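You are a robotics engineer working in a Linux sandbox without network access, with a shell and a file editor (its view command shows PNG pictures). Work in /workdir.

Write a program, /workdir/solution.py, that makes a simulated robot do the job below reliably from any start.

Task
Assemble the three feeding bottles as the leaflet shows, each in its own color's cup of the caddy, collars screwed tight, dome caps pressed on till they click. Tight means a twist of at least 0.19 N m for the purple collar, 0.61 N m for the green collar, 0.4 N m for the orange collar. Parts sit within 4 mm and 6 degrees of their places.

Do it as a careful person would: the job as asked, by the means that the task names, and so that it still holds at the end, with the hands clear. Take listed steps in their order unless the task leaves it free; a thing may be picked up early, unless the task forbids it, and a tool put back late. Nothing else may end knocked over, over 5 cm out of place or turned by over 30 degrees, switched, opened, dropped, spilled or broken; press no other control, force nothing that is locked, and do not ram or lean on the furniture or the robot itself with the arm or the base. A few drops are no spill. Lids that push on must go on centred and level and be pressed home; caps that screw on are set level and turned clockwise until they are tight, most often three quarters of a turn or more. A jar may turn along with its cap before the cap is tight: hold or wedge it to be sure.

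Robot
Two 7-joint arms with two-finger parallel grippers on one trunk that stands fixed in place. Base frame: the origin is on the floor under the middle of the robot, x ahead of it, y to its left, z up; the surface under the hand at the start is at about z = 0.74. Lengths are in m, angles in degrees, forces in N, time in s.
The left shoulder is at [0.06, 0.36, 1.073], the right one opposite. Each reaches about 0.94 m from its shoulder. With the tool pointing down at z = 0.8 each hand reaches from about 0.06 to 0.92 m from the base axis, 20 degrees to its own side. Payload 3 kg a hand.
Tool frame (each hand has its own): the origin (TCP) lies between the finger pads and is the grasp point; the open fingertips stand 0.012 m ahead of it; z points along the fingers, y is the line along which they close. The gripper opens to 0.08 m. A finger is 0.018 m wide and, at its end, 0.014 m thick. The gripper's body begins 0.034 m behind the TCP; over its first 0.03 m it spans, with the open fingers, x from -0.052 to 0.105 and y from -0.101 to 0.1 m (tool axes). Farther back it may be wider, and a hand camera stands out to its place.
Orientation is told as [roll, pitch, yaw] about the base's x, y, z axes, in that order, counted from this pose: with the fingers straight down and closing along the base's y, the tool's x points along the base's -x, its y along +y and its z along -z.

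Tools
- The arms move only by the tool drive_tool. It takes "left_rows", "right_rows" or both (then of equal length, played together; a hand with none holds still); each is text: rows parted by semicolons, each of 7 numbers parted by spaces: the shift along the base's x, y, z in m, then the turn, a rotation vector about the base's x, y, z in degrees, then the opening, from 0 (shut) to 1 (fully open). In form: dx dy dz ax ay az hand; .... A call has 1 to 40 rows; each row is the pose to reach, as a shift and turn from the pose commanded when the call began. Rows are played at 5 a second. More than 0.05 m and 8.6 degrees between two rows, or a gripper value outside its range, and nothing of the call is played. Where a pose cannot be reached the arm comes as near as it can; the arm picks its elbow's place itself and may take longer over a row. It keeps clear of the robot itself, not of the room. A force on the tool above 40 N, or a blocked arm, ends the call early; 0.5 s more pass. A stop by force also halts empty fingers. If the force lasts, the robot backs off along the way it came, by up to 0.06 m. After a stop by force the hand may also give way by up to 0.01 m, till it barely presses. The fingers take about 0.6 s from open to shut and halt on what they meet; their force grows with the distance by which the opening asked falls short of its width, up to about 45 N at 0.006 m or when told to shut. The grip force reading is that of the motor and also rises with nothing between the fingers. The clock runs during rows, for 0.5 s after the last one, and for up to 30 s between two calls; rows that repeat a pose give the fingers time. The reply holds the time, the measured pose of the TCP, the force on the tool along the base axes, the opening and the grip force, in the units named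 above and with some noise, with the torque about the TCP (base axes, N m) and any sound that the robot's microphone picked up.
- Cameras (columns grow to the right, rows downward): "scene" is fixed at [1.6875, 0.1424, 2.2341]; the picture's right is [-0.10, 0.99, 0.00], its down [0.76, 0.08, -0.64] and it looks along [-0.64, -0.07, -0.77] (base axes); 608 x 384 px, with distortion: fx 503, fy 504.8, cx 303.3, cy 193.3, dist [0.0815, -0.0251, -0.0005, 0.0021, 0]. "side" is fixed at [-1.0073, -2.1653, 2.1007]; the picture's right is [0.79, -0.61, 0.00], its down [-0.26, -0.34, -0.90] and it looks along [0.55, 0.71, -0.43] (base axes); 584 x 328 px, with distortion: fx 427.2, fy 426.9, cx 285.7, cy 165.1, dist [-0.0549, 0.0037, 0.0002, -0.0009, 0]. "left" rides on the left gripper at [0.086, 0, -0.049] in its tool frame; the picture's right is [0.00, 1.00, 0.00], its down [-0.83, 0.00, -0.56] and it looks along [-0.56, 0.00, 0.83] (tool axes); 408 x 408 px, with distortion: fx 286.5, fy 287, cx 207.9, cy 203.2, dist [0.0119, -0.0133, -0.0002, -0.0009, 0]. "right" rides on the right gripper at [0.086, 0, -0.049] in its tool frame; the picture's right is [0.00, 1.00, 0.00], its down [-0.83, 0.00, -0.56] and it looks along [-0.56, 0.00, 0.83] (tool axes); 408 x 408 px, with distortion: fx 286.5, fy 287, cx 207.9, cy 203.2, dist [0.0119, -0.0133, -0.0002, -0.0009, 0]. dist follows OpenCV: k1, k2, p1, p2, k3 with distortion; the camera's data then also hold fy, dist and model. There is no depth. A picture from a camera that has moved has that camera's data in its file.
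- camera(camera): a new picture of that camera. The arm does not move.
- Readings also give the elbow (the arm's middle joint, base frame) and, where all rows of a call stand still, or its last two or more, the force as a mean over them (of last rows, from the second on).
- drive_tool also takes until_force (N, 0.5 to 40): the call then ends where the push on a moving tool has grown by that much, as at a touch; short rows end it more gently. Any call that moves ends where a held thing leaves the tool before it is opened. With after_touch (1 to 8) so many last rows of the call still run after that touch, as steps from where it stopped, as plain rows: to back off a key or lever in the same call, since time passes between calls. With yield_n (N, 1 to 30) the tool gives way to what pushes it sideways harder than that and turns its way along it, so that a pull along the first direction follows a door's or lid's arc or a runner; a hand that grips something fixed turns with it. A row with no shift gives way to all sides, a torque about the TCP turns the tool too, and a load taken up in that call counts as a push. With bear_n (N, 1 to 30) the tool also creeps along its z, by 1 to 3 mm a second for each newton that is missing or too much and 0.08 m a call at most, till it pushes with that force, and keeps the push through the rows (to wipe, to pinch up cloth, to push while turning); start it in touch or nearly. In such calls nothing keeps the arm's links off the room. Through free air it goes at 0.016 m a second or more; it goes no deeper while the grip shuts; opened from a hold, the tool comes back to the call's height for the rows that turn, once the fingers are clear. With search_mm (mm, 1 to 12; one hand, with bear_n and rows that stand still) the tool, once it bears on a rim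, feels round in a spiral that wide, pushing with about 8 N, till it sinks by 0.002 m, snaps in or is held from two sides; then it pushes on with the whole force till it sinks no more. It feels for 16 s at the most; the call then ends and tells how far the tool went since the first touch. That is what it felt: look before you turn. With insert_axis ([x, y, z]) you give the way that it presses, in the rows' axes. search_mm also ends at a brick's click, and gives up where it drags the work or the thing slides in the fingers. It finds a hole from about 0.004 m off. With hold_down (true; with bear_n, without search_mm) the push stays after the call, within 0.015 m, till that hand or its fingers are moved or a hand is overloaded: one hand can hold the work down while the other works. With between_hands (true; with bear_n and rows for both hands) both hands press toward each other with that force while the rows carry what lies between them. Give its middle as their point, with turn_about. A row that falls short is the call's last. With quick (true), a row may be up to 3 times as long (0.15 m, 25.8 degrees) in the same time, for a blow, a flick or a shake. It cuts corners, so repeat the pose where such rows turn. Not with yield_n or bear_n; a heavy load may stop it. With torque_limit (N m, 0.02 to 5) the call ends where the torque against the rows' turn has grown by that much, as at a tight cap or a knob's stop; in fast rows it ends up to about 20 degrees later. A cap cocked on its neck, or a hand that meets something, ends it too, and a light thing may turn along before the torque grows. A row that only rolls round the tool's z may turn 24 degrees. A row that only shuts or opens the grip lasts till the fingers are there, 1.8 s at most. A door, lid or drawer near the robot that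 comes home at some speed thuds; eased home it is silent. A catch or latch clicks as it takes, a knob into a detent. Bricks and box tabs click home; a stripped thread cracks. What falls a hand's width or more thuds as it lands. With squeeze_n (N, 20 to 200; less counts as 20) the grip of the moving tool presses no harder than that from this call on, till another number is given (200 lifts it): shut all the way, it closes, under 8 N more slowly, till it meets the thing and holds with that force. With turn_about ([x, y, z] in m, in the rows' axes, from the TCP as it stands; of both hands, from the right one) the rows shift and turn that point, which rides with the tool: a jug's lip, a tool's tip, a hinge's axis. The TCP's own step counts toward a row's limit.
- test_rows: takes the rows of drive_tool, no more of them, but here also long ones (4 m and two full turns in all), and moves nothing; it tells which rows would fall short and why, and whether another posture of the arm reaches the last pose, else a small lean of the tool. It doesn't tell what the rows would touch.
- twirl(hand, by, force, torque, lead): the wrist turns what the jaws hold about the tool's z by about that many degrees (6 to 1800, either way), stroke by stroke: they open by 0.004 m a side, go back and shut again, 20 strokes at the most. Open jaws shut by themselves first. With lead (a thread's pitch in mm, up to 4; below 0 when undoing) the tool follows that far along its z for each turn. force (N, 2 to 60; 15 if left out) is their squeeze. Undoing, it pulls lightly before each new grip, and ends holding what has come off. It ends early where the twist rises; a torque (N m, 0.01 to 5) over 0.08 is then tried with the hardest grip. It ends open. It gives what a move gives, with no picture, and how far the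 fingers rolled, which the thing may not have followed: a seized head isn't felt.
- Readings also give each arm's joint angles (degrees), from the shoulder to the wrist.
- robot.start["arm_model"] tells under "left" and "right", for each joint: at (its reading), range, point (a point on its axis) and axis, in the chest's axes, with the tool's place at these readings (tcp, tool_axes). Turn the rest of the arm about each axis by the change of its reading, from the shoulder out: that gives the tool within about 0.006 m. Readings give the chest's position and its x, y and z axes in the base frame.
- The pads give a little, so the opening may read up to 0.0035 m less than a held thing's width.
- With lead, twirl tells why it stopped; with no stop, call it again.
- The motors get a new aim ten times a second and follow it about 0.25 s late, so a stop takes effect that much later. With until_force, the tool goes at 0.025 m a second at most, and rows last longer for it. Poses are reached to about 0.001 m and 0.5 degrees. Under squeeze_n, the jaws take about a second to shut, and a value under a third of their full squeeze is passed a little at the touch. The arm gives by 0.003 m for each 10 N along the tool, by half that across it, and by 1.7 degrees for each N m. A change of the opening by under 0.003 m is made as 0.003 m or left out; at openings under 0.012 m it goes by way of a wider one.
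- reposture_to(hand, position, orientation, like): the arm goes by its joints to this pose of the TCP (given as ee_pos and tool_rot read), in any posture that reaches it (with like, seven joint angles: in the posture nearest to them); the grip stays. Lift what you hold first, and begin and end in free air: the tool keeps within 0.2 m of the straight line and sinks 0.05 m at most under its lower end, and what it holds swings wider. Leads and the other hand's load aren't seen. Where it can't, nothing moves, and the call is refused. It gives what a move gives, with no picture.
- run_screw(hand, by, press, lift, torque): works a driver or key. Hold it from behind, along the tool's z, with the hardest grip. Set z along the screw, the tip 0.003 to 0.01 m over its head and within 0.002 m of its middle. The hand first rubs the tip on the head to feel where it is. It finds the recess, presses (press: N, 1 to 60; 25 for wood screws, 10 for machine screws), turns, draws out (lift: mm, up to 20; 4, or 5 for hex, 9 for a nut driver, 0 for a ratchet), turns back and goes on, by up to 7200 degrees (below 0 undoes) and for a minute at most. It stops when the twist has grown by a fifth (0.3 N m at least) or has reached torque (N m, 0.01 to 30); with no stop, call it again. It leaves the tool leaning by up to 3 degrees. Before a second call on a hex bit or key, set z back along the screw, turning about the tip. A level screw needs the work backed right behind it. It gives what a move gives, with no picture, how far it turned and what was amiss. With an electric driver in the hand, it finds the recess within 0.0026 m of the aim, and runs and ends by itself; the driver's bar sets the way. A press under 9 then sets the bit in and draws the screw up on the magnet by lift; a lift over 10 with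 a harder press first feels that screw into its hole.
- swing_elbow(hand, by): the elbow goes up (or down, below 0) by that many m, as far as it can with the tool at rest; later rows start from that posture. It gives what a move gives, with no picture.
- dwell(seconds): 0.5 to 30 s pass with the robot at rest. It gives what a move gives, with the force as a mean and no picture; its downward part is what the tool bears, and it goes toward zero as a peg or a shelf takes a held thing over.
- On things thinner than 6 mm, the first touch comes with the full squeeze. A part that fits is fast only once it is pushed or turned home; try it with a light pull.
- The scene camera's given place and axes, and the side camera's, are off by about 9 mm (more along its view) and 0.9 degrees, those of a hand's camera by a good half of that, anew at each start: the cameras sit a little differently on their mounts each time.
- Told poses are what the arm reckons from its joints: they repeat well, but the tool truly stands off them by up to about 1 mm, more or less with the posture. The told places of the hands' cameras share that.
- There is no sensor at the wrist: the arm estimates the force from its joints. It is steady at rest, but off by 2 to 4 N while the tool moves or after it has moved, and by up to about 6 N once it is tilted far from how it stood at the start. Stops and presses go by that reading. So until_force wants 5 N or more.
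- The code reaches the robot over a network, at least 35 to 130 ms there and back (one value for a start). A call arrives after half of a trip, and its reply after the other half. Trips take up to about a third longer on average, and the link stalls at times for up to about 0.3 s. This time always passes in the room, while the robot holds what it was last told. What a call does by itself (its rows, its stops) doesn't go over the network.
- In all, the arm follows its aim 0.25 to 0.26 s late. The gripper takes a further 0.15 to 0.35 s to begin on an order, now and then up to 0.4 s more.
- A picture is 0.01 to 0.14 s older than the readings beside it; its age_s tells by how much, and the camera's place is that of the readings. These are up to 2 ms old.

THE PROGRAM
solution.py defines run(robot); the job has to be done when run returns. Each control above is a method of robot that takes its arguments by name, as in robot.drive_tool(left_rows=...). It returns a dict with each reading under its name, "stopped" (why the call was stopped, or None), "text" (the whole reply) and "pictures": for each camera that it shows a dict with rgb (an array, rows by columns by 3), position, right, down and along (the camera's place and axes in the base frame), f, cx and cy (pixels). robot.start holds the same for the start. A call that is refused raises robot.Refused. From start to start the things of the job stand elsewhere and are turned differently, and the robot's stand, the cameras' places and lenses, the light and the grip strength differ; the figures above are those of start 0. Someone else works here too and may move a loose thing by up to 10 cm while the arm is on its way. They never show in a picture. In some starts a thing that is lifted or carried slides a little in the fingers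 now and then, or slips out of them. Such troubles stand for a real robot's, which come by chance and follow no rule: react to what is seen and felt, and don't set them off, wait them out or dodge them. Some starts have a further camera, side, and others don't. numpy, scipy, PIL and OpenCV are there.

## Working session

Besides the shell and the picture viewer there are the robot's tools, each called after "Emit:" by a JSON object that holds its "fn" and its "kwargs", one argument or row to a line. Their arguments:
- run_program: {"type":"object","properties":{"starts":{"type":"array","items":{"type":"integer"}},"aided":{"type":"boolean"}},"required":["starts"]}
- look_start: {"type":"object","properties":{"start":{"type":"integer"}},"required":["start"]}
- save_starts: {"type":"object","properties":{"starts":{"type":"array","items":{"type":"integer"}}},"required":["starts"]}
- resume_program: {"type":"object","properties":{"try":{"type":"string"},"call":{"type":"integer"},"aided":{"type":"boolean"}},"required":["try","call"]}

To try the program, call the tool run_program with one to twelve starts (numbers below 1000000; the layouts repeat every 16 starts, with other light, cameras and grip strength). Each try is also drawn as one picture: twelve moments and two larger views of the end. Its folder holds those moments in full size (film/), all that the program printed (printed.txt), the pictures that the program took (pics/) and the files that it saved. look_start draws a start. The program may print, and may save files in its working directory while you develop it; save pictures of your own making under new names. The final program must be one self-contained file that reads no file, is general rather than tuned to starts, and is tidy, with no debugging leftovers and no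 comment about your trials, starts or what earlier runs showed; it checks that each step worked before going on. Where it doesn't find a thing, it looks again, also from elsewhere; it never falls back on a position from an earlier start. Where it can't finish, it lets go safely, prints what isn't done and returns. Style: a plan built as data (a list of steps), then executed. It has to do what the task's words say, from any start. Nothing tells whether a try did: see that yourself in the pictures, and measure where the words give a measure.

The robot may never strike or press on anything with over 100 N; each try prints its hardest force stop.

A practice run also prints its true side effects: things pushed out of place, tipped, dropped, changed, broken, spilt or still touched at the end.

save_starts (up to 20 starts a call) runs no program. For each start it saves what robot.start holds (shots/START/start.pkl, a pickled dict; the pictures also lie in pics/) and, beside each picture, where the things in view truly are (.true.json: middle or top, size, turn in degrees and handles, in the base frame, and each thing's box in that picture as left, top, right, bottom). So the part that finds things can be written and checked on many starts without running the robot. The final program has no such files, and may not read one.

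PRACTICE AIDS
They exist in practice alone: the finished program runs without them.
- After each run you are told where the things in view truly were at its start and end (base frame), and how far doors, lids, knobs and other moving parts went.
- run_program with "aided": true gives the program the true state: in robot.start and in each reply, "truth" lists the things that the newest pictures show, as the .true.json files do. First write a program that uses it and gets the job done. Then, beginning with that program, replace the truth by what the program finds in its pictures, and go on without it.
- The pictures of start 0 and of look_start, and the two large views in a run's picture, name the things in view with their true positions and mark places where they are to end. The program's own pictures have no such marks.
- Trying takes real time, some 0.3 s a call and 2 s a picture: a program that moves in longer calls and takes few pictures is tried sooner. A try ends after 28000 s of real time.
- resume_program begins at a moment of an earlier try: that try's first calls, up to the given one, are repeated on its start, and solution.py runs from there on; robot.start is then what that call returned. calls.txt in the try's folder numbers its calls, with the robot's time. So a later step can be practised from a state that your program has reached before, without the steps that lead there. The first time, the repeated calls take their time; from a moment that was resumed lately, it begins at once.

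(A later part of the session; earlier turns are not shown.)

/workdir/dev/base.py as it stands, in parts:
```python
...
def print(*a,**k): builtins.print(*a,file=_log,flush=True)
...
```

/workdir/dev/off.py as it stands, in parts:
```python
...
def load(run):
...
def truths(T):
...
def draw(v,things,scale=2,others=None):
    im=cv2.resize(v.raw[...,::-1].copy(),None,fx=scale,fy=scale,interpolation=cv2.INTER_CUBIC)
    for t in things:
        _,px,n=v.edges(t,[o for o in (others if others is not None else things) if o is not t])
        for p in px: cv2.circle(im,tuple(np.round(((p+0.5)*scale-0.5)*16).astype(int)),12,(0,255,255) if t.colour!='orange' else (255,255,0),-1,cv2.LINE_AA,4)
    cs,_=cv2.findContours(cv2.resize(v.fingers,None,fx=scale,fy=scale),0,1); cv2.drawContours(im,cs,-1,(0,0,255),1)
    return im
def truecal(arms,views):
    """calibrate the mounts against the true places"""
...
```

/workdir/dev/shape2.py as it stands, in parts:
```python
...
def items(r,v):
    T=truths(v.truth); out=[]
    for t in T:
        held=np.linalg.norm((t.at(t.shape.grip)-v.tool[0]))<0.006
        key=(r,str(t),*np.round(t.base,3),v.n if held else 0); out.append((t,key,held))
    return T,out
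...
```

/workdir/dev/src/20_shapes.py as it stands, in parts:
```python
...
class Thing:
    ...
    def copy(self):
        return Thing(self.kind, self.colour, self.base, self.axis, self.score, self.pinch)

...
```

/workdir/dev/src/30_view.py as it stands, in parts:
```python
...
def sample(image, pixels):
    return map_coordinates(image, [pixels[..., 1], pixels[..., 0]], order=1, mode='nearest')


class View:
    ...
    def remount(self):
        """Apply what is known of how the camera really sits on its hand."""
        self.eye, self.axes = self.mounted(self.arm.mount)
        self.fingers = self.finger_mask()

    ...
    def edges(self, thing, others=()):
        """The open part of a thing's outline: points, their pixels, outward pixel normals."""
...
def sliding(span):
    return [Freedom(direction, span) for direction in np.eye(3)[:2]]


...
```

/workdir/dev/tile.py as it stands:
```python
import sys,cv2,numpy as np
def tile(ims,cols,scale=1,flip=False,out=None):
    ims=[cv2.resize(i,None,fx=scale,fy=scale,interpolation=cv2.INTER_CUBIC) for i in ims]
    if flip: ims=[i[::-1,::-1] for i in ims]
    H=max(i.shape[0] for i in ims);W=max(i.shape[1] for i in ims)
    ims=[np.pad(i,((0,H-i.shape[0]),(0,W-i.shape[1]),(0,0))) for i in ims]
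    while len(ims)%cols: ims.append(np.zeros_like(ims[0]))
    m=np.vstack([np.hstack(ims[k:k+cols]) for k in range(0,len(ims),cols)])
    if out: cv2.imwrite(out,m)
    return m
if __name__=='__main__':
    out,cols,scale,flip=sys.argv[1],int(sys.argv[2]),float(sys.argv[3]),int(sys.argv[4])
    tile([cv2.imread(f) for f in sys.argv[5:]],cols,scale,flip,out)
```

```bash
cd /workdir/dev/src; sed -n 341,700p 60_job.py; cat 70_plan.py
```

```text
                if option:
                    return option[1]
        raise Setback(f'there is no free place for the {thing}')

    def set_down(self, arm, takers):
        """Stand the load on a free part of the table."""
        thing = self.held(arm)[0]
        self.rise(arm, self.cruise(arm))
        self.see_held(arm, self.look(arm))
        pose = self.free_spot(thing, arm, takers)
        self.travel(arm, raised(pose, 0.014))
        self.lower(arm, raised(pose, -0.008))
        self.let_go(arm)
        thing.base, thing.axis = np.array([*thing.base[:2], TABLE]), UP
        self.rise(arm, self.cruise(arm))

    def fetch(self, kind, colour):
        """Take a part with an arm that can work over its cup, by way of the table if need be."""
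        takers = self.serving(self.cup(colour).base)
        parts = [thing for thing in self.loose
                 if thing.kind == kind and (kind == 'nipple' or thing.colour == colour)]
        if not takers or not parts:
            raise Setback(f'the {colour} cup is out of reach' if parts else f'no {kind} is in sight')
        for _ in range(3):
            options = [(option[0] + 3.0 * apart(thing, self.cup(colour)) - arm.slack(option[1]),
                        option[1], arm, thing)
                       for arm, thing in itertools.product(takers, parts)
                       if (option := self.grasp(arm, thing))]
            if options:
                _, pose, arm, thing = min(options, key=lambda option: option[0])
                self.take(arm, thing, pose)
                return arm, thing
            for thing in parts:
                arm, pose = self.any_grasp(thing)
                if arm:
                    self.take(arm, thing, pose)
                    self.set_down(arm, takers)
                    break
        raise Setback(f'the {parts[0]} cannot be reached')

    # ---- putting a part on the caddy

    def aim_point(self, view, kind, colour, held):
        """Where the axis of the cup, or of what stands in it, is seen."""
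        if kind == 'bottle':
            copies = self.fit_caddy([view], 0.008, 4.0, colour, self.loose + held)
            if copies[0].score < 0.35:
                raise Setback('the caddy is not where it was')
            for thing, copy in zip(self.on_caddy(), copies):
                thing.take_place_of(copy)
            return self.cup(colour).base
        below = {'nipple': ['bottle'], 'collar': ['bottle', 'nipple'], 'dome': ['collar']}[kind]
        marks = [self.stacks[colour][name] for name in below]
        if not all([self.sight(view, mark, 0.006) for mark in marks]):
            raise Setback(f'the {colour} bottle is not as it was left')
        return np.mean([mark.base for mark in marks], axis=0)

    def put_on(self, arm, kind, colour):
        """Line the load up over its place and lower it till it touches."""
        held, cup = self.held(arm), self.cup(colour)
        pile = [cup, *(thing for thing in self.stacks[colour].values() if thing not in held)]
        top = max(thing.at(thing.shape.height)[2] for thing in pile)
        rest = TABLE + KINDS[kind].seat + {'collar': THREAD_RISE, 'dome': 0.007}.get(kind, 0.0)
        first_touch = {'bottle': top, 'nipple': top, 'collar': rest + 0.009}.get(kind, rest)

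        def pose_for(point, z, yaw):
            return self.upright_pose(arm, np.array([*point[:2], z]), yaw)

        option = self.best_yaw(arm, lambda yaw: pose_for(cup.base, rest, yaw),
                               arm.width + 0.016, pile[-1], pile + held)
        if option is None:
            raise Setback(f'there is no room for the hand over the {colour} cup')
        yaw = option[1][3]
        hover = top + {'bottle': 0.03, 'nipple': 0.025}.get(kind, 0.01)
        self.travel(arm, arm.drawn_in(pose_for(pile[-1].base, hover, yaw)))
        for _ in range(3):
            view = self.look(arm)
            self.see_held(arm, view)
            point = self.aim_point(view, kind, colour, held)
            self.mover.move(arm, pose_for(point, top + 0.006, yaw), step=0.02)
            self.mover.settle(arm, pose_for(point, first_touch + 0.006, yaw))
            self.lower(arm, pose_for(point, rest - 0.01, yaw))
            for _ in range(3):
                if kind == 'bottle' and rest + 0.004 < self.held(arm)[0].base[2] < top - 0.005:
                    self.lower(arm, pose_for(point, rest - 0.006, yaw), 15.0)
            if self.held(arm)[0].base[2] < rest + {'bottle': 0.006, 'collar': 0.01}.get(kind, 0.003):
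                return
            self.mover.move(arm, arm.drawn_in(pose_for(point, hover, yaw)), step=0.02, hold=1)
        raise Setback(f'the {held[0]} does not go into its place')

    def check_seat(self, arm, thing, colour, above=0.0):
        """Look at a part from over its cup; it has to be level, centred and low enough."""
        cup = self.cup(colour)
        self.rise(arm, thing.at(thing.shape.height)[2] + (0.06 if thing.kind == 'bottle' else 0.035))
        view, others = self.look(arm), self.things([thing])
        seat = TABLE + thing.shape.seat + above
        thing.base, thing.axis = np.array([*thing.base[:2], seat]), UP
        level = thing.copy()
        fit([level], [view], sliding(0.005), others)
        free = level.copy()
        if thing.kind != 'bottle':
            fit([free], [view], sliding(0.006) + [Freedom(UP, 0.009)], others)
        if level.score > 0.35 and abs(free.base[2] - seat) < 0.003 and apart(level, cup) < 0.007:
            thing.take_place_of(level)
            return True
        thing.take_place_of(free)
        return False

    def seat(self, kind, colour):
        arm, thing = self.fetch(kind, colour)
        self.put_on(arm, kind, colour)
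        if kind == 'dome':
            self.press_home(arm)
        grip = arm.aim
        self.let_go(arm)
        if not self.check_seat(arm, thing, colour, THREAD_RISE if kind == 'collar' else 0.0):
            self.lower(arm, grip)
            self.shut(arm, thing, GENTLE)
            self.hold(arm, [thing])
            raise Setback(f'the {thing} does not sit right')
        self.loose.remove(thing)
        self.stacks[colour][kind] = thing

    def press_home(self, arm):
        """Press the dome straight down, harder and harder, till it clicks."""
        self.mover.jaws(arm, 0.0, squeeze_n=FIRM)
        start, idle = arm.pos[2], arm.force[2]
        for depth in (0.008, *[0.003] * 10):
            stop = self.mover.push(arm, raised(arm.aim, -depth), hold=1)
            clicked = 'snap' in self.mover.heard or 'click' in self.mover.heard
            if clicked or stop or arm.force[2] - idle > 34.0 or arm.pos[2] < start - 0.014:
                break
        self.ease_off(arm)
        if not clicked and arm.pos[2] > start - 0.005:
            raise Setback('the dome does not click')

    def ease_off(self, arm):
        """Take the pressure off without lifting."""
        self.mover.push(arm, pose_at(arm.aim, arm.pos[2], *arm.aim[3:]), step=0.01, hold=1)

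    # ---- screwing

    def nearest_arm(self, colour):
        cup = self.cup(colour)
        arms = self.serving(cup.base)
        if not arms:
            raise Setback(f'the {colour} cup is out of reach')
        return min(arms, key=lambda arm: np.linalg.norm((arm.pos - cup.base)[:2]))

    def grip_collar(self, arm, colour, yaw):
        """Look at the collar from where the hand is, turn to the yaw and take it firmly."""
        collar = self.stacks[colour]['collar']
        arm.opening = (collar.shape.grip_width + 0.015) / JAW_SPAN
        above = pose_at(collar.base, TABLE + 0.178, arm.pose[3])
        if np.linalg.norm((arm.pos - above[:3])[:2]) > 0.01:
            self.travel(arm, pose_at(above, above[2], yaw))
        else:
            self.mover.move(arm, above, step=0.02)
            self.mover.spin(arm, yaw)
        if not self.sight(self.look(arm), collar, 0.006):
            raise Setback(f'the {collar} is not where it was')
        self.mover.move(arm, pose_at(collar.base, COLLAR_GRIP_Z + 0.02, yaw), step=0.02)
        self.mover.settle(arm, pose_at(collar.base, COLLAR_GRIP_Z + 0.001, yaw))
        self.shut(arm, collar, FIRM)

    def run_down(self, colour):
        """Screw the collar on, pressing so that the bottle stays put, till it sinks no more."""
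        arm, collar = self.nearest_arm(colour), self.stacks[colour]['collar']
        low, high = arm.yaws(collar.base)
        low, high, sunk = low + 15.0, high - 15.0, 0.0
        lead = THREAD_PITCH * (high - low) / 360.0
        for _ in range(6):
            self.grip_collar(arm, colour, high)
            self.mover.push(arm, raised(arm.aim, -0.009), hold=2)
            before = arm.pos[2]
            stop = self.mover.push(arm, pose_at(arm.aim, arm.aim[2] - lead / 2, low), turn=15.0, hold=1)
            sank = before - arm.pos[2]
            self.ease_off(arm)
            self.let_go(arm)
            if stop:
                raise Setback(stop)
            sunk += sank
            collar.base = collar.base - sank * UP
            if sank < 0.6 * lead:
                break
        if not self.check_seat(arm, collar, colour):
            raise Setback(f'the {collar} has not gone down its thread')

    def tighten(self, colour):
        """Lift the bottle by its collar, hold it with the other hand, twist, and put it back."""
        arm, stack = self.nearest_arm(colour), self.stacks[colour]
        holder, body = self.mover.other(arm), list(stack.values())
        yaw = self.best_yaw(arm, lambda yaw: pose_at(stack['collar'].base, COLLAR_GRIP_Z, yaw),
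                            0.07, stack['collar'], body + [self.cup(colour)])
        if yaw is None:
            raise Setback(f'there is no room for the hand over the {colour} cup')
        self.grip_collar(arm, colour, yaw[1][3])
        for thing in body:
            thing.base = np.array([*stack['collar'].base[:2], thing.base[2]])
        self.hold(arm, body)
        self.mover.move(arm, raised(arm.pose, 0.04), step=0.01)
        self.travel(arm, mirrored(arm, STATION))
        self.see_held(arm, self.look(arm))
        bottle, way = stack['bottle'], arm.sign * 75.0
        grip = np.array([*(bottle.at(0.04) - 0.003 * heading(way)), way, -90.0])
        back = np.array([*heading(way), 0.0, 0.0])
        path = [raised(grip - 0.15 * back, 0.05) + [0, 0, 0, 0, 45.0], grip - 0.10 * back]
        holder.opening = 1.0
        for pose in path:
            self.mover.move(holder, pose)
        self.mover.move(holder, grip, step=0.02, hold=1)
        self.mover.jaws(holder, 0.0, squeeze_n=FIRM)
        twist = self.twist(arm, holder, TIGHT[colour] + TIGHT_MARGIN)
        self.mover.release(holder, JAW_SPAN)
        for pose in [*path[::-1], mirrored(holder, PARK)]:
            self.mover.move(holder, pose)
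        self.put_back(arm, colour)
        if twist < TIGHT[colour] + TIGHT_MARGIN:
            raise Setback(f'the {colour} collar is not tight')

    def put_back(self, arm, colour):
        stack = self.stacks[colour]
        self.put_on(arm, 'bottle', colour)
        self.let_go(arm)
        for thing in stack.values():
            thing.base, thing.axis = np.array([*thing.base[:2], TABLE + thing.shape.seat]), UP
        if not self.check_seat(arm, stack['collar'], colour):
            raise Setback(f'the {colour} bottle does not sit right')

    def twist(self, arm, holder, goal):
        """Turn the collar in small steps till both arms feel the twist. Returns the most felt."""
        def felt():
            return (arm.torque[2] - holder.torque[2]) / 2

        self.mover.push(arm, arm.aim, hold=3)
        idle, twist, most = felt(), 0.0, 0.0
        while most < goal and arm.aim[3] > arm.yaws(arm.pos)[0] + 10.0:
            turn = np.clip((goal + 0.1 - twist) / 0.25, 1.0, 4.0)
            if self.mover.push(arm, arm.aim - [0, 0, 0, turn, 0], hold=3):
                break
            twist = felt() - idle
            most = max(most, twist)
        self.mover.push(arm, arm.aim + [0, 0, 0, max(twist, 0.0) / 0.3, 0], hold=1)
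        return most

    # ---- making room, and getting out of trouble

    def finished_pile(self):
        """The caddy as it will stand in the end."""
        return self.cups + [Thing(kind, cup.colour, np.array([*cup.base[:2], TABLE + KINDS[kind].seat]))
                            for cup in self.cups for kind in PARTS]

    def make_room(self):
        """Move aside the small parts that the hand could not take beside the assembled bottles."""
        small = [thing for thing in self.loose if thing.kind != 'bottle']
        for thing in small:
            later = self.finished_pile() + [other for other in small if other is not thing]
            if self.any_grasp(thing, later)[0] is None:
                arm, pose = self.any_grasp(thing)
                if arm:
                    self.take(arm, thing, pose)
                    self.set_down(arm, self.arms)

    def free_hand(self, arm):
        """Put down what the arm still holds, or open the fingers, and lift the hand clear."""
        held = self.held(arm)
        if held and arm.width > 0.015:
            if held[0] in self.loose:
                self.set_down(arm, self.arms)
            else:
                self.put_back(arm, held[0].colour)
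        elif held or arm.opening == 0.0:
            self.let_go(arm)
        self.park(arm)

    def recover(self):
        """After a setback: empty both hands and look for everything anew."""
        for arm in sorted(self.arms, key=lambda arm: len(arm.load)):
            self.free_hand(arm)
        self.survey()

    # ---- the caddy

    def bring_caddy(self):
        """Slide the caddy nearer, by as little as will do, if a cup is out of reach."""
        if all(self.serving(cup.base) for cup in self.cups):
            return
        middle, options = self.cups[1].base, []
        along = bearing(self.cups[2].base - self.cups[0].base)
        for far, way, turn in itertools.product(
                (0.02, 0.035, 0.045, 0.07, 0.10, 0.14), range(120, 241, 10), range(-20, 21, 5)):
            row = [Thing('cup', cup.colour, middle + far * heading(way)
                         + (k - 1) * CUP_PITCH * heading(along + turn))
                   for k, cup in enumerate(self.cups)]
            slack = min(max(arm.slack(pose_at(cup.base, TABLE + 0.185, 0.0)) for arm in self.arms)
                        for cup in row)
            if slack > 0.004:
                room = min([1.0] + [plate_distance(row, thing.base) - thing.shape.radius
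                                    for thing in self.loose])
                options.append((10.0 * (far > 0.05) + 20.0 * (room < 0.004) + far + abs(turn) / 500
                                - 6.0 * min(slack, 0.015) - min(room, 0.03), row, turn))
        if not options:
            raise Setback('the caddy cannot be brought within reach')
        _, row, turn = min(options, key=lambda option: option[0])
        for k in (1, 0, 2):
            arm, pose = self.any_grasp(self.cups[k])
            if arm and arm.yaws(pose)[0] - 5.0 < pose[3] + turn < arm.yaws(pose)[1] + 5.0:
                break
        else:
            raise Setback('the caddy cannot be reached')
        self.take(arm, self.cups[k], pose, FIRM)
        arm.load = []
        shift = row[k].base - self.cups[k].base
        self.mover.move(arm, arm.pose + [*shift, turn, 0.0], step=0.005, turn=2.0)
        self.let_go(arm)
        self.cups = row
        self.rise(arm, TABLE + 0.2)
        if not self.find_caddy([self.look(arm)]):
            raise Setback('the caddy is not where it should be')


# ---------------------------------------------------------------------------- the plan

ATTEMPTS = 4


@dataclass(frozen=True)
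class Step:
    aim: str                  # what is true once the step is done
    action: str               # the method of Job that does it
    arguments: tuple = ()
    colour: str = None        # the bottle whose later steps build on it


def build_plan():
    """The steps in the order of the leaflet."""
    def seat(kind, colour):
        return Step(f'{kind} on the {colour} cup', 'seat', (kind, colour), colour)

    plan = [Step('cameras aligned', 'align_cameras'), Step('caddy within reach', 'bring_caddy')]
    for colour in COLOURS:
        plan += [Step(f'room round the {colour} cup', 'make_room'), seat('bottle', colour)]
    plan += [seat('nipple', colour) for colour in COLOURS]
    for colour in COLOURS:
        plan += [seat('collar', colour),
                 Step(f'{colour} collar screwed down', 'run_down', (colour,), colour),
                 Step(f'{colour} collar tight', 'tighten', (colour,), colour)]
    plan += [seat('dome', colour) for colour in COLOURS]
    return plan


def attempt(job, aim, action, *arguments):
    """Run one action of the job. True if it worked."""
    try:
        getattr(job, action)(*arguments)
    except (Setback, job.robot.Refused) as trouble:
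        print(f'{aim}: {trouble}')
        return False
    return True


def run(robot):
    job, plan, undone = Job(robot), build_plan(), []
    if not any(attempt(job, 'looking round', 'survey') for _ in range(2)):
        print('Not done: everything.')
        return
    for step in plan:
        if step.colour and any(other.colour == step.colour for other in undone):
            undone.append(step)
            continue
        for _ in range(ATTEMPTS):
            if attempt(job, step.aim, step.action, *step.arguments):
                break
            any(attempt(job, 'recovering', 'recover') for _ in range(2))
        else:
            undone.append(step)
    for arm in job.arms:
        attempt(job, 'clearing the hands', 'free_hand', arm)
    print('Not done: ' + '; '.join(step.aim for step in undone) if undone else 'Done.')
```

```bash
cd /workdir/dev; cat rec.py hook.py off.py sh.py L.sh S.sh plan.py t1.py
```

```text
# ---- development recorder (not part of the final program)
import pickle as _pk, time as _time
class _Rec:
    def __init__(s,r):
        s.r=r; s.start=r.start; s.Refused=r.Refused; s.shots=[]; s.f=open('log.txt','w'); s.last=r.start; s.n=0; s.tag=''
    def log(s,*a): print(*a,file=s.f,flush=True)
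    def __getattr__(s,name):
        fn=getattr(s.r,name)
        def call(**k):
            rep=fn(**k); s.n+=1
            if name=='camera':
                c=k['camera']
                s.shots.append(dict(cam=c,n=s.n,tag=s.tag,pic=rep['pictures'][c],truth=rep.get('truth'),read={a:b for a,b in s.last.items() if a not in('pictures','truth','arm_model')}))
                s.log(f'#{s.n} pic {len(s.shots)-1} {c}')
            elif name=='test_rows': s.log(f'#{s.n} test',rep['text'])
            else:
                s.last=rep; o={a:b for a,b in k.items() if not a.endswith('_rows')}
                for h in('left','right'):
                    if h+'_rows' in k or k.get('hand')==h:
                        n=k.get(h+'_rows','').count(';')+1
                        s.log(f"#{s.n} [{rep['clock']:.0f}] {h[0].upper()} {n}r p={rep[h+'_ee_pos']} r={rep[h+'_tool_rot']} F={rep[h+'_contact_force']} Tz={rep[h+'_ft_torque'][2]} w={rep[h+'_gripper_width']} q={[round(v) for v in rep[h+'_joint angles']]} {o or ''}")
                ex=[l for l in rep['text'].split('\n') if not l.startswith(('left_','right_','clock','chest','left joints allow','right joints allow','stops so far','head pan'))]
                if ex: s.log('    >>',' | '.join(ex).replace('the force on the tool changed by as much as was asked; the commanded pose now lies on the row'+chr(39)+'s line, as far along as the tool got','touch')[:400])
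            return rep
        return call
    def save(s): _pk.dump(s.shots,open('shots.pkl','wb'))

import traceback as _tb
_run=run
def _tp(rob,t):
    T=rob.shots[-1]['truth'] if rob.shots else None
    if not T: return ''
    key={'bottle':'feeding','cup':'caddy'}.get(t.kind,t.kind); c=t.at(t.shape.height/2)
    C=[x for x in T if key in x['name'] and (t.kind in('nipple','cup') or t.colour in x['name'])]
    if not C: return 'true:-'
    x=min(C,key=lambda x:np.linalg.norm(np.array(x['centre'])-c)); p=np.array(x['centre'],float)
    if t.kind=='cup': p=p+(COLOURS.index(t.colour)-1)*CUP_PITCH*heading(x['yaw']); p[2]=c[2]
    return f"err={np.round((c-p)*1000,1)} tilt={x['tilt']}"
def run(robot):
    rob=_Rec(robot)
    def D(t): return f'{t} {np.round(t.base,4)} lean={t.lean:.1f} s={t.score:.2f} {_tp(rob,t)}'
    def wrap(name,after=None):
        fn=getattr(Job,name)
        def w(self,*a,**k):
            if after is None: rob.tag=name; rob.log('==',name,*[str(x) if not isinstance(x,Arm) else x.side for x in a if not isinstance(x,(np.ndarray,list))])
            try: r=fn(self,*a,**k)
            except Setback as e:
                if not getattr(e,'told',0): rob.log('!! setback in',name,e); e.told=1
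                raise
            if after: rob.log('  --',name,after(self,r,*a))
            return r
        setattr(Job,name,w)
    if not getattr(Job,'wrapped',0):
        Job.wrapped=1
        for n in('seat','run_down','tighten','bring_caddy','set_down','take','put_on','press_home','recover','stand_up','inspect'):
            if hasattr(Job,n): wrap(n)
        wrap('survey',lambda j,r:'\n     '.join(['']+[D(t) for t in j.things()]+[str(np.round(a.mount,4)) for a in j.arms]+[str(np.round(j.ground.foot[10:-10:6],2).tolist())]))
        wrap('align_cameras',lambda j,r:str([np.round(np.r_[a.mount[:3]*1000,np.degrees(a.mount[3:])],2).tolist() for a in j.arms]))
        wrap('sight',lambda j,r,v,t,*a:f'{r} '+D(t))
        wrap('see_held',lambda j,r,a,v:D(a.load[0][0])+f' in tool {np.round(a.load[0][1]*1000,1)} {np.round(np.degrees(a.load[0][2][:2]),1)}')
        wrap('aim_point',lambda j,r,v,k,c,h:f'{np.round(r,4)} '+(D(j.cup(c)) if k=='bottle' else ''))
        wrap('check_seat',lambda j,r,a,t,*x:f'{r} '+D(t))
        wrap('twist',lambda j,r,*a:f'{r:.2f}')
    try: _run(rob)
    except Exception: rob.log(_tb.format_exc()); print(_tb.format_exc()[-300:])
    finally: rob.save()
import glob,pickle,types,sys,time
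src=''.join(open(f).read() for f in sorted(glob.glob('/workdir/dev/src/*.py')))
exec(compile(src,'src','exec'))
from tile import tile
np.set_printoptions(precision=2,suppress=True,linewidth=200)
RUNS=sorted(glob.glob('/workdir/runs/01[56]_*'))
PITCH=[0.085]
class FakeArm:
    def __init__(s,side): s.side=side; s.mount=np.zeros(6); s.sign=1 if side=='left' else -1; s.load=None
def load(run):
    arms={h:FakeArm(h) for h in('left','right')}; out=[]
    for s in pickle.load(open(run+'/shots.pkl','rb')):
        if s['cam'] not in arms: continue
        a=arms[s['cam']]; p=s['pic']; h=a.side
        if h+'_ee_pos' in s['read']:
            a.pos=np.array(s['read'][h+'_ee_pos']); a.axes=Rotation.from_euler('xyz',s['read'][h+'_tool_rot'],degrees=True).as_matrix()@DOWN; a.width=s['read'][h+'_gripper_width']
        else: continue
        v=View(p,a); v.tag=s['tag']; v.truth=s['truth']; v.raw=p['rgb']; v.tool=(a.pos,a.axes,a.width); v.n=s.get('n'); out.append(v)
    return arms,out
def truths(T):
    out=[]
    for t in T or []:
        n=t['name']; c=np.array(t['centre'],float)
        if n=='leaflet': continue
        if 'caddy' in n:
            for k,col in zip((-1,0,1),COLOURS): out.append(Thing('cup',col,np.array([*c[:2],TABLE+0.009])+k*PITCH[0]*heading(t['yaw'])))
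            continue
        kind='bottle' if 'feeding' in n else 'nipple' if 'nipple' in n else 'collar' if 'collar' in n else 'dome'
        if t['tilt']>10: continue
        z=c[2]-KINDS[kind].height/2
        if abs(z-TABLE)<0.002: z=TABLE
        out.append(Thing(kind,'orange' if kind=='nipple' else n.split()[0],np.array([*c[:2],z])))
    return out
def draw(v,things,scale=2,others=None):
    im=cv2.resize(v.raw[...,::-1].copy(),None,fx=scale,fy=scale,interpolation=cv2.INTER_CUBIC)
    for t in things:
        _,px,n=v.edges(t,[o for o in (others if others is not None else things) if o is not t])
        for p in px: cv2.circle(im,tuple(np.round(((p+0.5)*scale-0.5)*16).astype(int)),12,(0,255,255) if t.colour!='orange' else (255,255,0),-1,cv2.LINE_AA,4)
    cs,_=cv2.findContours(cv2.resize(v.fingers,None,fx=scale,fy=scale),0,1); cv2.drawContours(im,cs,-1,(0,0,255),1)
    return im
def truecal(arms,views):
    """calibrate the mounts against the true places"""
    for it in range(3):
        for a in arms.values():
            obs=[]
            for v in views:
                if v.arm is not a: continue
                T=truths(v.truth)
                for t in T:
                    if t.base[2]>0.752: continue
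                    c=t.copy()
                    if len(v.edges(t,[o for o in T if o is not t])[0])<40: continue
                    if fit([c],[v],sliding(0.012 if it==0 else 0.004),[o for o in T if o is not t])>0.6: obs.append((v,t.middle,unit(v.axes@(c.middle-v.eye))))
            def res(m):
                r=[]
                for v,p,d in obs:
                    e,A=v.mounted(m); q=A@(p-e); r.append((q-d*(q@d))*1000)
                return np.hstack(r)
            if len(obs)>5: a.mount=least_squares(res,a.mount,loss='soft_l1',f_scale=0.7,x_scale=0.01).x; a.rms=np.sqrt(np.mean(res(a.mount)**2)*1.5)
        for v in views: v.remount()
if __name__=='__main__':
    M={}
    for r in RUNS:
        t0=time.time(); arms,V=load(r); truecal(arms,V); M[r]={h:a.mount for h,a in arms.items()}
        print(r[-8:],[(np.r_[a.mount[:3]*1000,np.degrees(a.mount[3:])],round(a.rms,2)) for a in arms.values()],round(time.time()-t0))
    pickle.dump(M,open('mounts.pkl','wb'))
    tile([draw(v,truths(v.truth)) for v in V[6:12]],3,1,True,'../v/a.png')
import pickle,sys,cv2
from tile import tile
def shots(run): return pickle.load(open(f'/workdir/runs/{run}/shots.pkl','rb'))
if __name__=='__main__':
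    S=shots(sys.argv[1]); idx=eval(sys.argv[2]); 
    tile([S[i]['pic']['rgb'][...,::-1] for i in idx],int(sys.argv[3]),float(sys.argv[4]) if len(sys.argv)>4 else 1,True,'/workdir/v/a.png')
#!/bin/sh
# brief log of a run: L.sh RUN [tail lines]
grep -E "^(==|  --|!!|\*\*)" /workdir/runs/$1*/log.txt | cut -c1-170 | tail -${2:-40}
#!/bin/sh
# context of the n-th setback: S.sh RUN n lines
f=$(ls /workdir/runs/$1*/log.txt); n=$(grep -n '^!!' $f | sed -n "$2p" | cut -d: -f1); head -$n $f | tail -${3:-14} | sed -E 's/ q=\[[^]]*\]//' | cut -c1-${4:-170}
# planning only, with true places
from off import *
import json
class R:
    Refused=Exception
    def __init__(s,n): s.start=pickle.load(open(f'/workdir/shots/{n}/start.pkl','rb'))
class G(Ground):
    def __init__(s,leaf):
        s.xs,s.ys=(np.arange(lo,hi,CELL) for lo,hi in AREA.T)
        s.cells=np.stack(np.meshgrid(s.xs,s.ys,[TABLE],indexing='ij'),-1)[:,:,0]
        c=np.array(leaf['centre']); al=heading(leaf['yaw']); n=np.cross(UP,al); n*=np.sign(n[0])
        f=c-n*0.0965; s.foot=np.where(np.abs(s.ys-f[1])<0.22,f[0]+(s.ys-f[1])*al[0]/al[1],1.05)
        s.top=(s.cells[...,0]>0.3)&(np.abs(s.cells[...,1])<0.55)&(s.cells[...,0]<s.foot[None])
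LEAF={}
for r in RUNS:
    for sh in pickle.load(open(r+'/shots.pkl','rb')):
        for t in sh['truth'] or []:
            if t['name']=='leaflet': LEAF[int(r.split('start')[1])%16]=t
print({k:(v['centre'],v['yaw']) for k,v in LEAF.items()})
for n in eval(sys.argv[1]):
    T={}
    for f in glob.glob(f'/workdir/shots/{n}/pics/*.true.json'):
        d=json.load(open(f)); d=d if isinstance(d,list) else d['things']
        for t in d: T[(t['name'],tuple(t.get('centre',t.get('middle'))))]=dict(t,centre=t.get('centre',t.get('middle')),tilt=0)
    T=list(T.values()); j=Job(R(n)); th=truths(T); j.cups=[t for t in th if t.kind=='cup']; j.loose=[t for t in th if t.kind!='cup']
    j.ground=G(([t for t in T if t['name']=='leaflet']+[LEAF.get(n,dict(centre=[1.0,0,0.87],yaw=-90))])[0]); out=[]; t0=time.time()
    def take(arm,thing,pose,sq=0):
        out.append(f'{arm.side[0].upper()}:{thing}'+(f'@{pose[4]:.0f}' if pose[4] else '')+(f'(room {j.clearance(arm,pose,j.opening(thing),[thing])*1000:.0f})' if j.clearance(arm,pose,j.opening(thing),[thing])<0.008 else ''))
        arm.pos=pose[:3]; arm.axes=tool_axes(*pose[3:]); arm.pose=pose; j.hold(arm,[thing])
    def set_down(arm,takers):
        thing=arm.load[0][0]; pose=j.free_spot(thing,arm,takers); arm.pos=pose[:3]; arm.axes=tool_axes(*pose[3:]); j.carry(arm); arm.load=[]; thing.axis=UP; thing.pinch=None
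        out.append(f'->{thing.base[:2]}')
    j.take=take; j.set_down=set_down
    print(n,len(j.loose),[''.join(a.side[0] for a in j.serving(c.base)) for c in j.cups])
    if not all(j.serving(c.base) for c in j.cups): continue
    try:
        for kind in PARTS:
            for col in COLOURS:
                if kind=='bottle':
                    k=len(out); j.make_room()
                    if len(out)>k: out.insert(k,'ROOM')
                k=len(out); arm,th=j.fetch(kind,col); arm.load=[]; th.pinch=None
                if len(out)==k+1 and 'room' not in out[-1]: out.pop()
                j.loose.remove(th); th.base=np.array([*j.cup(col).base[:2],TABLE+th.shape.seat]); j.stacks[col][kind]=th
    except Setback as e: out.append(f'!! {e}')
    print('    ',' '.join(out),f'{time.time()-t0:.0f}s')
from off import *
WANT=[(k,c) for k in('bottle','collar','dome') for c in COLOURS]+[('nipple','orange')]*3
for r in RUNS[eval(sys.argv[1])]:
    arms,V=load(r); t0=time.time()
    found=candidates(V[:6],set(WANT)|{('cup',c) for c in COLOURS}); cups=pick_cups(found); parts=pick_parts(found,WANT,cups or [])
    t1=time.time()
    T={}
    for v in V[:6]:
        for t in truths(v.truth): T[(str(t),round(t.base[0],2),round(t.base[1],2))]=t
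    T=list(T.values())
    def err(t): return min((apart(t,o) for o in T if str(o)==str(t)),default=9)
    false=[(str(t),round(t.score,2)) for t in found if err(t)>0.025][:3]
    print(r[-8:],len(parts),cups is not None,'minscore',[(str(t),round(t.score,2)) for t in sorted(parts+cups,key=lambda t:t.score)[:2]],'false',false,'maxerr',round(max(map(err,parts+cups))*1000,1),'t',round(t1-t0))
    for name,vs in(('survey',V[:6]),('+caddy',V[:6]+[v for v in V if v.tag=='caddy'])):
        t1=time.time(); calibrate(list(arms.values()),vs,parts+cups)
        for v in V: v.remount()
        E={h:[] for h in arms}
        for v in V:
            if v.tag.startswith('pre'):
                TT=truths(v.truth); t=min(TT,key=lambda t:np.linalg.norm((t.base-v.tool[0])[:2])); c=t.copy(); fit([c],[v],sliding(0.012),[o for o in TT if o is not t])
                E[v.arm.side].append(((c.base-t.base)@v.tool[1])[:2]*1000)
        print('   ',name,'maxerr',round(max(map(err,parts+cups))*1000,1),[(np.mean(e,0),np.abs(e).max().round(1)) for e in E.values()],'t',round(time.time()-t1))
```

```bash
cd /workdir/dev; cat > d1.py <<'E'
from off import *
arms,V=load('/workdir/runs/027_start3'); truecal(arms,V[:12])
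for v in V: v.remount()
ims=[]
for i in (20,27,34,44):
    v=V[i]; T=truths(v.truth); t=[x for x in T if str(x)=='orange bottle'][0]
    c=t.copy(); s=fit([c],[v],sliding(0.012),[o for o in T if o is not t])
    _,px,n=v.edges(t,[o for o in T if o is not t])
    inner=px-3*n
    print(i,s,(c.base-t.base)*1000,len(px),np.median(sample(v.saturation,inner)),np.median(sample(v.tint['orange'],inner)),np.median(sample(v.tint['orange'],px+3*n)))
    ims+= [draw(v,[t],1),cv2.cvtColor((v.tint['orange']*255).astype(np.uint8),cv2.COLOR_GRAY2BGR)]
tile(ims,4,1,True,'../v/a.png')
E
python d1.py
```

```text
20 0.4302719869187923 [-1.11  0.85  0.  ] 102 0.32054943 0.5159217 0.0
27 0.4128139610687618 [-1.17  1.15  0.  ] 102 0.27523124 0.2990448 0.0
34 0.36453286200355484 [-1.14  0.99  0.  ] 102 0.26989335 0.21574372 0.0
44 0.3874290987721407 [1.4  0.24 0.  ] 102 0.28249446 0.22919175 0.0
```

View /workdir/v/a.png

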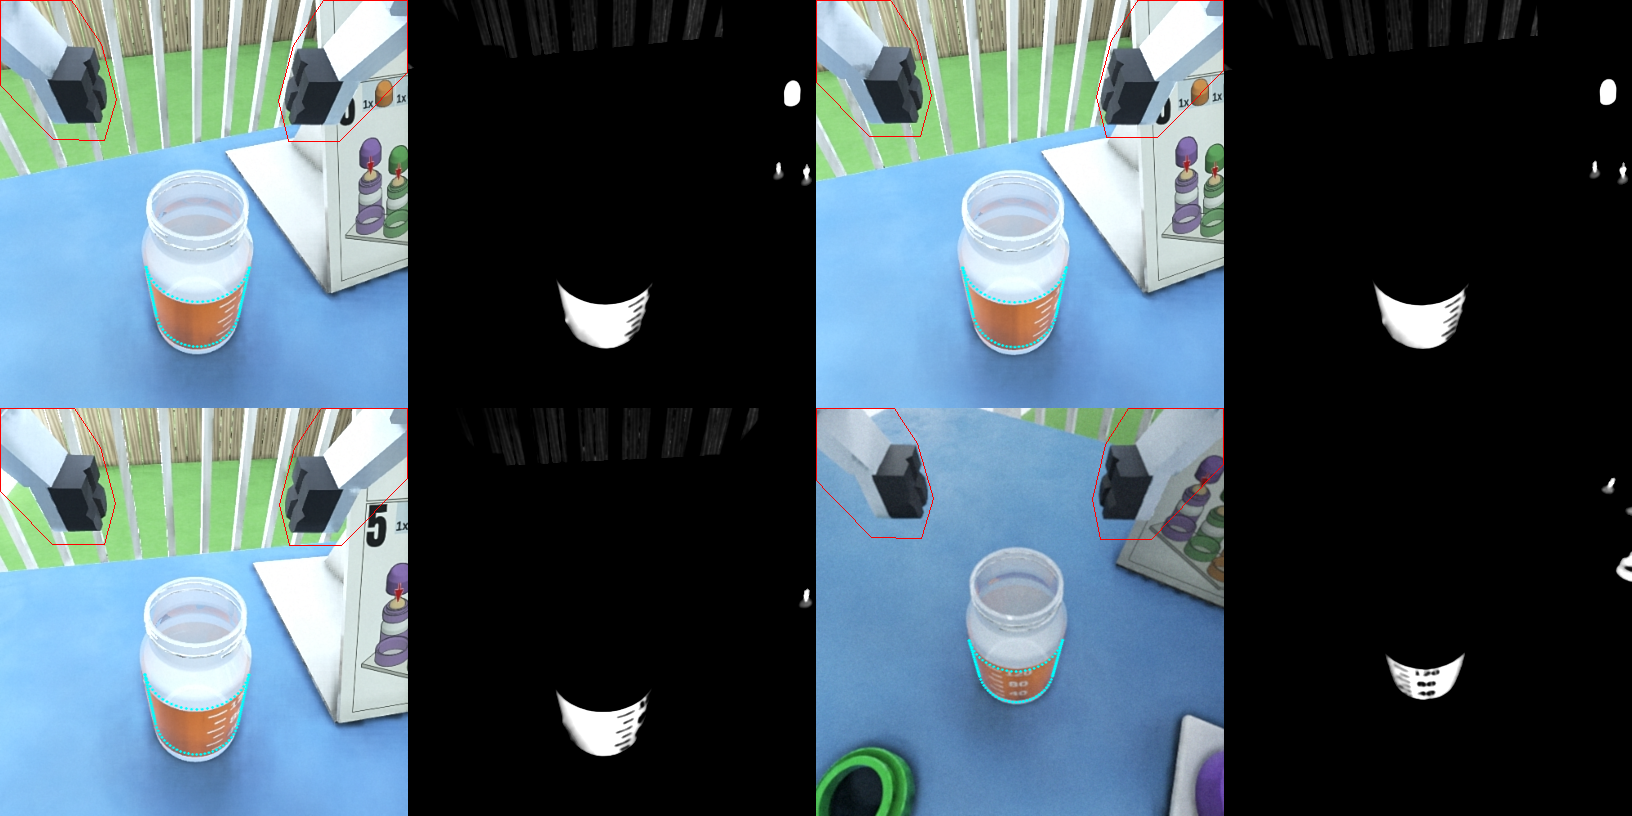

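```bash
cd /workdir/dev; ls ../runs | tail -12; grep -n '^!!' ../runs/027*/log.txt | cut -c1-150; ./S.sh 027_start0 1 22 150
```

```text
021_start1
022_start1
023_start1
024_start0
024_start1
025_start0
025_start1
026_start1
027_start0
027_start3
027_start4
028_start4
../runs/027_start0/log.txt:248:!! setback in take the nipple is not where it was
../runs/027_start0/log.txt:808:!! setback in put_on the orange bottle does not go into its place
../runs/027_start0/log.txt:1049:!! setback in see_held the orange dome is not to be seen in the fingers
../runs/027_start3/log.txt:145:!! setback in take the orange bottle is not where it was
../runs/027_start3/log.txt:193:!! setback in take the orange bottle is not where it was
../runs/027_start3/log.txt:242:!! setback in take the orange bottle is not where it was
../runs/027_start3/log.txt:319:!! setback in take the orange bottle is not where it was
../runs/027_start4/log.txt:82:!! setback in put_on stopped in row 5 (right hand): the held thing left the tool; the commanded pose is now the measured
../runs/027_start4/log.txt:86:!! setback in see_held the purple bottle is not to be seen in the fingers
../runs/027_start4/log.txt:90:!! setback in see_held the purple bottle is not to be seen in the fingers
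../runs/027_start4/log.txt:101:!! setback in take the purple bottle is not where it was
../runs/027_start4/log.txt:156:!! setback in seat no bottle is in sight
../runs/027_start4/log.txt:207:!! setback in seat no bottle is in sight
../runs/027_start4/log.txt:555:!! setback in put_on the green bottle does not go into its place
../runs/027_start4/log.txt:822:!! setback in run_down stopped in row 10 (left hand): the force on the tool passed its limit at 40 N (the readings are 
../runs/027_start4/log.txt:895:!! setback in run_down stopped in row 7 (left hand): the force on the tool passed its limit at 44 N (the readings are f
../runs/027_start4/log.txt:966:!! setback in run_down stopped in row 6 (left hand): the force on the tool passed its limit at 41 N (the readings are f
../runs/027_start4/log.txt:1037:!! setback in run_down stopped in row 4 (left hand): the force on the tool passed its limit at 40 N (the readings are 
#154 [235] L 4r p=[0.6998, 0.0042, 0.8827] r=[0.1, -0.3, -33.9] F=[0.2, 0.3, -1.7] Tz=0.13 w=0.0268 
#155 [236] L 4r p=[0.7009, 0.0045, 0.8836] r=[0.1, -0.3, -33.9] F=[-0.3, 1.8, -2.0] Tz=0.06 w=0.0268 
#156 [238] L 6r p=[0.701, 0.0047, 0.8718] r=[0.1, -0.3, -33.9] F=[-1.2, 1.0, -1.0] Tz=0.14 w=0.0268 {'until_force': 6.0}
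    >> stopped in row 6 (left hand): touch
#157 [240] L 4r p=[0.7009, 0.0047, 0.8718] r=[0.1, -0.3, -33.9] F=[-1.2, 1.0, -1.3] Tz=0.12 w=0.0311 
#158 [241] L 4r p=[0.7009, 0.0047, 0.8718] r=[0.1, -0.3, -33.9] F=[-1.2, 1.0, -1.3] Tz=0.14 w=0.043 
#159 [242] L 2r p=[0.7004, 0.0044, 0.9289] r=[0.1, -0.2, -33.9] F=[0.2, 1.3, -1.9] Tz=0.0 w=0.043 
#160 pic 30 left
  -- check_seat True nipple [0.7017 0.0042 0.849 ] lean=0.0 s=0.86 err=[ 0.7 -0.8 -0.4] tilt=0
== seat nipple green
== take right nipple
#161 [243] L 1r p=[0.7008, 0.0048, 0.9667] r=[0.1, -0.2, -33.9] F=[-1.0, 1.2, -1.4] Tz=0.09 w=0.043 
#162 [248] L 14r p=[0.3503, 0.4998, 1.1001] r=[0.0, 0.0, -0.1] F=[0.4, 1.2, -1.0] Tz=0.06 w=0.043 
#163 [249] R 1r p=[0.3501, -0.4991, 1.1003] r=[-0.2, -0.1, 0.0] F=[-2.1, 0.4, 1.0] Tz=0.05 w=0.0594 {'hand': 'right', 'by': 0.3}
    >> right hand out of reach, approached as far as the arm can: row 1
#164 [252] R 10r p=[0.4724, -0.1559, 0.9361] r=[-0.2, 0.0, 21.2] F=[0.4, -1.5, 0.3] Tz=0.01 w=0.0473 
#165 pic 31 right
  -- sight True nipple [ 0.4732 -0.156   0.74  ] lean=0.0 s=0.95 err=[-0.8 -1.   0.6] tilt=0
#166 [254] R 10r p=[0.4733, -0.1563, 0.8154] r=[-0.2, -0.1, 21.2] F=[1.4, 1.9, 3.1] Tz=0.02 w=0.0473 
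#167 pic 32 right
  -- sight False nipple [ 0.4732 -0.156   0.74  ] lean=0.0 s=0.95 err=[-83.8 -36.    0.6] tilt=0
!! setback in take the nipple is not where it was
```

```bash
cd /workdir/dev; python - <<'E'
import pickle
s=pickle.load(open('/workdir/shots/0/start.pkl','rb'))
m=s['arm_model']['left']
for k,v in m.items(): print(k,v)
E
grep -h "test " ../runs/*/log.txt | cut -c1-400 | head -8
```

```text
at [19.46, -6.1, 4.86, 130.07, 0.62, 56.02, 23.93]
range [[-164.0, 164.0], [-99.0, 99.0], [-164.0, 164.0], [6.0, 174.0], [-164.0, 164.0], [-33.0, 179.0], [-209.0, 119.0]]
point [[0.06, 0.36, 0.0], [0.06, 0.36, 0.0], [0.0283, 0.3712, 0.3142], [0.1031, 0.3374, 0.3229], [0.4358, 0.1886, 0.1767], [0.4358, 0.1886, 0.1767], [0.5163, 0.1529, 0.0696]]
axis [[0.0, 0.0, -1.0], [0.3331, 0.9429, 0.0], [0.1002, -0.0354, -0.9943], [0.4114, 0.9114, 0.009], [-0.7578, 0.3365, 0.5591], [0.4058, 0.9139, 0.0], [0.0002, -0.0001, 1.0]]
slides [False, False, False, False, False, False, False]
tcp [0.5162, 0.1529, -0.0304]
tool_axes [[-1.0, 0.0003, 0.0002], [0.0003, 1.0, 0.0001], [-0.0002, 0.0001, -1.0]]
```

```bash
cd /workdir/dev; ./S.sh 027_start0 2 46 135 | grep -v '>>' ; sed -n 810,824p ../runs/027_start4/log.txt | sed -E 's/ q=\[[^]]*\]//' | cut -c1-140
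```

```text
  -- see_held orange bottle [ 0.6643 -0.1616  0.805 ] lean=0.4 s=0.61 err=[-0.1  0.4 -0. ] tilt=1 in tool [ -0.4  -1.3 116.8] [0.2 0.4]
  -- aim_point [ 0.6593 -0.1633  0.749 ] orange cup [ 0.6593 -0.1633  0.749 ] lean=0.0 s=0.61 err=[-1.  -1.2  0. ] tilt=0
#558 [830] R 2r p=[0.6581, -0.1628, 0.8979] r=[0.2, 0.0, 32.9] F=[1.8, 1.2, -0.3] Tz=0.03 w=0.0522 
#559 [832] R 4r p=[0.6583, -0.1628, 0.8982] r=[0.2, 0.0, 32.9] F=[1.7, 1.5, -0.8] Tz=0.02 w=0.0522 
#560 [834] R 11r p=[0.6591, -0.1618, 0.8836] r=[0.2, -0.2, 32.9] F=[-0.4, 0.9, 0.8] Tz=0.0 w=0.0522 {'until_force': 6.0}
#561 [835] R 6r p=[0.6597, -0.161, 0.8832] r=[0.2, -0.2, 32.9] F=[1.1, 2.0, 0.5] Tz=0.04 w=0.0522 {'until_force': 15.0}
#562 [836] R 6r p=[0.6598, -0.1611, 0.883] r=[0.2, -0.1, 32.9] F=[-0.7, 1.4, 1.0] Tz=0.07 w=0.052 {'until_force': 15.0}
#563 [838] R 6r p=[0.6598, -0.161, 0.8829] r=[0.2, -0.3, 33.0] F=[1.6, 2.7, 0.8] Tz=-0.01 w=0.052 {'until_force': 15.0}
#564 [839] R 3r p=[0.6572, -0.1637, 0.922] r=[0.2, 0.0, 32.9] F=[-1.3, 1.3, -2.3] Tz=-0.06 w=0.052 
#565 pic 85 right
  -- see_held orange bottle [ 0.658  -0.1642  0.8051] lean=0.3 s=0.58 err=[-0.3 -0.1 -0.9] tilt=1 in tool [ -0.4  -1.2 116.9] [0.2 0.4]
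  -- aim_point [ 0.6588 -0.1636  0.749 ] orange cup [ 0.6588 -0.1636  0.749 ] lean=0.0 s=0.79 err=[-1.5 -1.4  0. ] tilt=0
#566 [840] R 2r p=[0.6571, -0.1629, 0.8973] r=[0.2, -0.1, 32.9] F=[-1.5, 1.3, -0.3] Tz=-0.02 w=0.052 
#567 [842] R 4r p=[0.6583, -0.1627, 0.8991] r=[0.2, 0.0, 32.9] F=[-0.1, 1.3, -1.9] Tz=0.01 w=0.052 
#568 [843] R 4r p=[0.6583, -0.1627, 0.898] r=[0.2, 0.0, 32.9] F=[-1.2, 1.0, -1.3] Tz=0.02 w=0.052 
#569 [845] R 4r p=[0.6571, -0.1628, 0.8977] r=[0.2, 0.0, 32.9] F=[0.2, 1.4, -2.0] Tz=0.06 w=0.052 
#570 [846] R 11r p=[0.6583, -0.1623, 0.8835] r=[0.2, 0.0, 33.0] F=[0.8, 0.9, 0.5] Tz=0.08 w=0.052 {'until_force': 6.0}
#571 [848] R 6r p=[0.659, -0.1616, 0.8834] r=[0.2, -0.3, 32.9] F=[0.6, 3.6, -0.9] Tz=0.09 w=0.052 {'until_force': 15.0}
#572 [849] R 6r p=[0.6585, -0.1619, 0.8833] r=[0.1, -0.2, 33.0] F=[0.7, 2.2, -0.1] Tz=0.04 w=0.052 {'until_force': 15.0}
#573 [850] R 6r p=[0.6585, -0.162, 0.8833] r=[0.2, -0.3, 33.0] F=[0.5, 2.7, 0.3] Tz=0.0 w=0.0518 {'until_force': 15.0}
#574 [852] R 3r p=[0.6572, -0.1635, 0.9217] r=[0.2, 0.0, 32.9] F=[0.3, 1.0, -3.0] Tz=-0.05 w=0.0518 
#575 pic 86 right
  -- see_held orange bottle [ 0.658  -0.164   0.8048] lean=0.3 s=0.65 err=[-0.3  0.  -0.2] tilt=1 in tool [ -0.4  -1.2 116.9] [0.2 0.4]
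  -- aim_point [ 0.6587 -0.1636  0.749 ] orange cup [ 0.6587 -0.1636  0.749 ] lean=0.0 s=0.81 err=[-1.6 -1.5  0. ] tilt=0
#576 [853] R 2r p=[0.6571, -0.1633, 0.898] r=[0.2, -0.1, 32.9] F=[0.7, 0.9, -1.0] Tz=0.12 w=0.0518 
#577 [855] R 4r p=[0.6581, -0.1623, 0.898] r=[0.2, 0.0, 32.9] F=[-0.7, -0.5, -1.5] Tz=0.05 w=0.0518 
#578 [856] R 4r p=[0.658, -0.1623, 0.8988] r=[0.2, 0.0, 32.9] F=[0.0, 0.7, -1.0] Tz=-0.02 w=0.0518 
#579 [857] R 4r p=[0.6574, -0.1632, 0.8975] r=[0.2, 0.0, 32.9] F=[0.1, 1.9, -0.8] Tz=0.0 w=0.0518 
#580 [859] R 11r p=[0.6584, -0.163, 0.8835] r=[0.2, -0.3, 33.0] F=[0.5, 2.5, -0.4] Tz=-0.03 w=0.0518 {'until_force': 6.0}
#581 [861] R 6r p=[0.6591, -0.162, 0.8831] r=[0.1, -0.2, 32.9] F=[2.5, 1.2, 2.4] Tz=0.03 w=0.0518 {'until_force': 15.0}
#582 [862] R 6r p=[0.6586, -0.1622, 0.8831] r=[0.1, -0.4, 33.0] F=[2.1, 1.6, 0.9] Tz=0.1 w=0.0518 {'until_force': 15.0}
#583 [864] R 6r p=[0.6582, -0.1621, 0.8831] r=[0.1, -0.5, 33.0] F=[-0.2, 2.7, 2.0] Tz=-0.01 w=0.0518 {'until_force': 15.0}
#584 [865] R 3r p=[0.657, -0.1641, 0.9217] r=[0.2, -0.2, 32.9] F=[-0.5, -0.2, -1.7] Tz=0.04 w=0.0518 
!! setback in put_on the orange bottle does not go into its place
#519 pic 113 left
  -- sight True orange collar [0.4075 0.2236 0.8439] lean=0.0 s=0.91 err=[-0.5  2.6 -0.2] tilt=0
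#520 [802] L 2r p=[0.4076, 0.2227, 0.8857] r=[0.0, 0.1, 67.1] F=[0.0, 0.8, 1.8] Tz=0.06 w=0.0692 
#521 [803] L 4r p=[0.4074, 0.2244, 0.8666] r=[0.0, 0.1, 67.1] F=[-2.2, -0.2, 1.5] Tz=0.1 w=0.0692 
#522 [804] L 4r p=[0.4075, 0.2235, 0.8666] r=[0.0, 0.1, 67.1] F=[-1.7, -0.1, 1.7] Tz=0.0 w=0.0692 
#523 [807] L 4r p=[0.4074, 0.2235, 0.8666] r=[0.0, 0.1, 67.1] F=[-1.7, -0.3, 1.5] Tz=0.0 w=0.0533 {'squeeze_n': 200}
#524 [808] L 5r p=[0.4083, 0.2229, 0.8663] r=[0.3, 0.1, 67.2] F=[-5.8, -1.3, 29.0] Tz=0.2 w=0.0533 
#525 [811] L 11r p=[0.4101, 0.2199, 0.8657] r=[0.0, -0.1, -51.4] F=[-1.7, -0.4, 5.3] Tz=-0.12 w=0.0533 
    >> stopped in row 10 (left hand): the force on the tool passed its limit at 40 N (the readings are from after the stop); the commanded p
#526 [812] L 2r p=[0.411, 0.2199, 0.8657] r=[-0.1, 0.0, -51.3] F=[-2.5, 0.2, 6.6] Tz=-0.13 w=0.0533 
#527 [814] L 4r p=[0.4108, 0.2199, 0.8659] r=[0.0, 0.0, -51.4] F=[-1.3, 0.4, 0.0] Tz=-0.15 w=0.0573 
#528 [816] L 4r p=[0.4108, 0.2198, 0.8659] r=[0.0, 0.0, -51.4] F=[-1.2, 0.4, 0.0] Tz=-0.13 w=0.0692 
!! setback in run_down stopped in row 10 (left hand): the force on the tool passed its limit at 40 N (the readings are from after the stop);
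== recover
#529 [818] L 3r p=[0.4105, 0.2202, 0.9656] r=[0.1, -0.1, -51.4] F=[-1.2, -0.5, 0.5] Tz=-0.08 w=0.0692 
```

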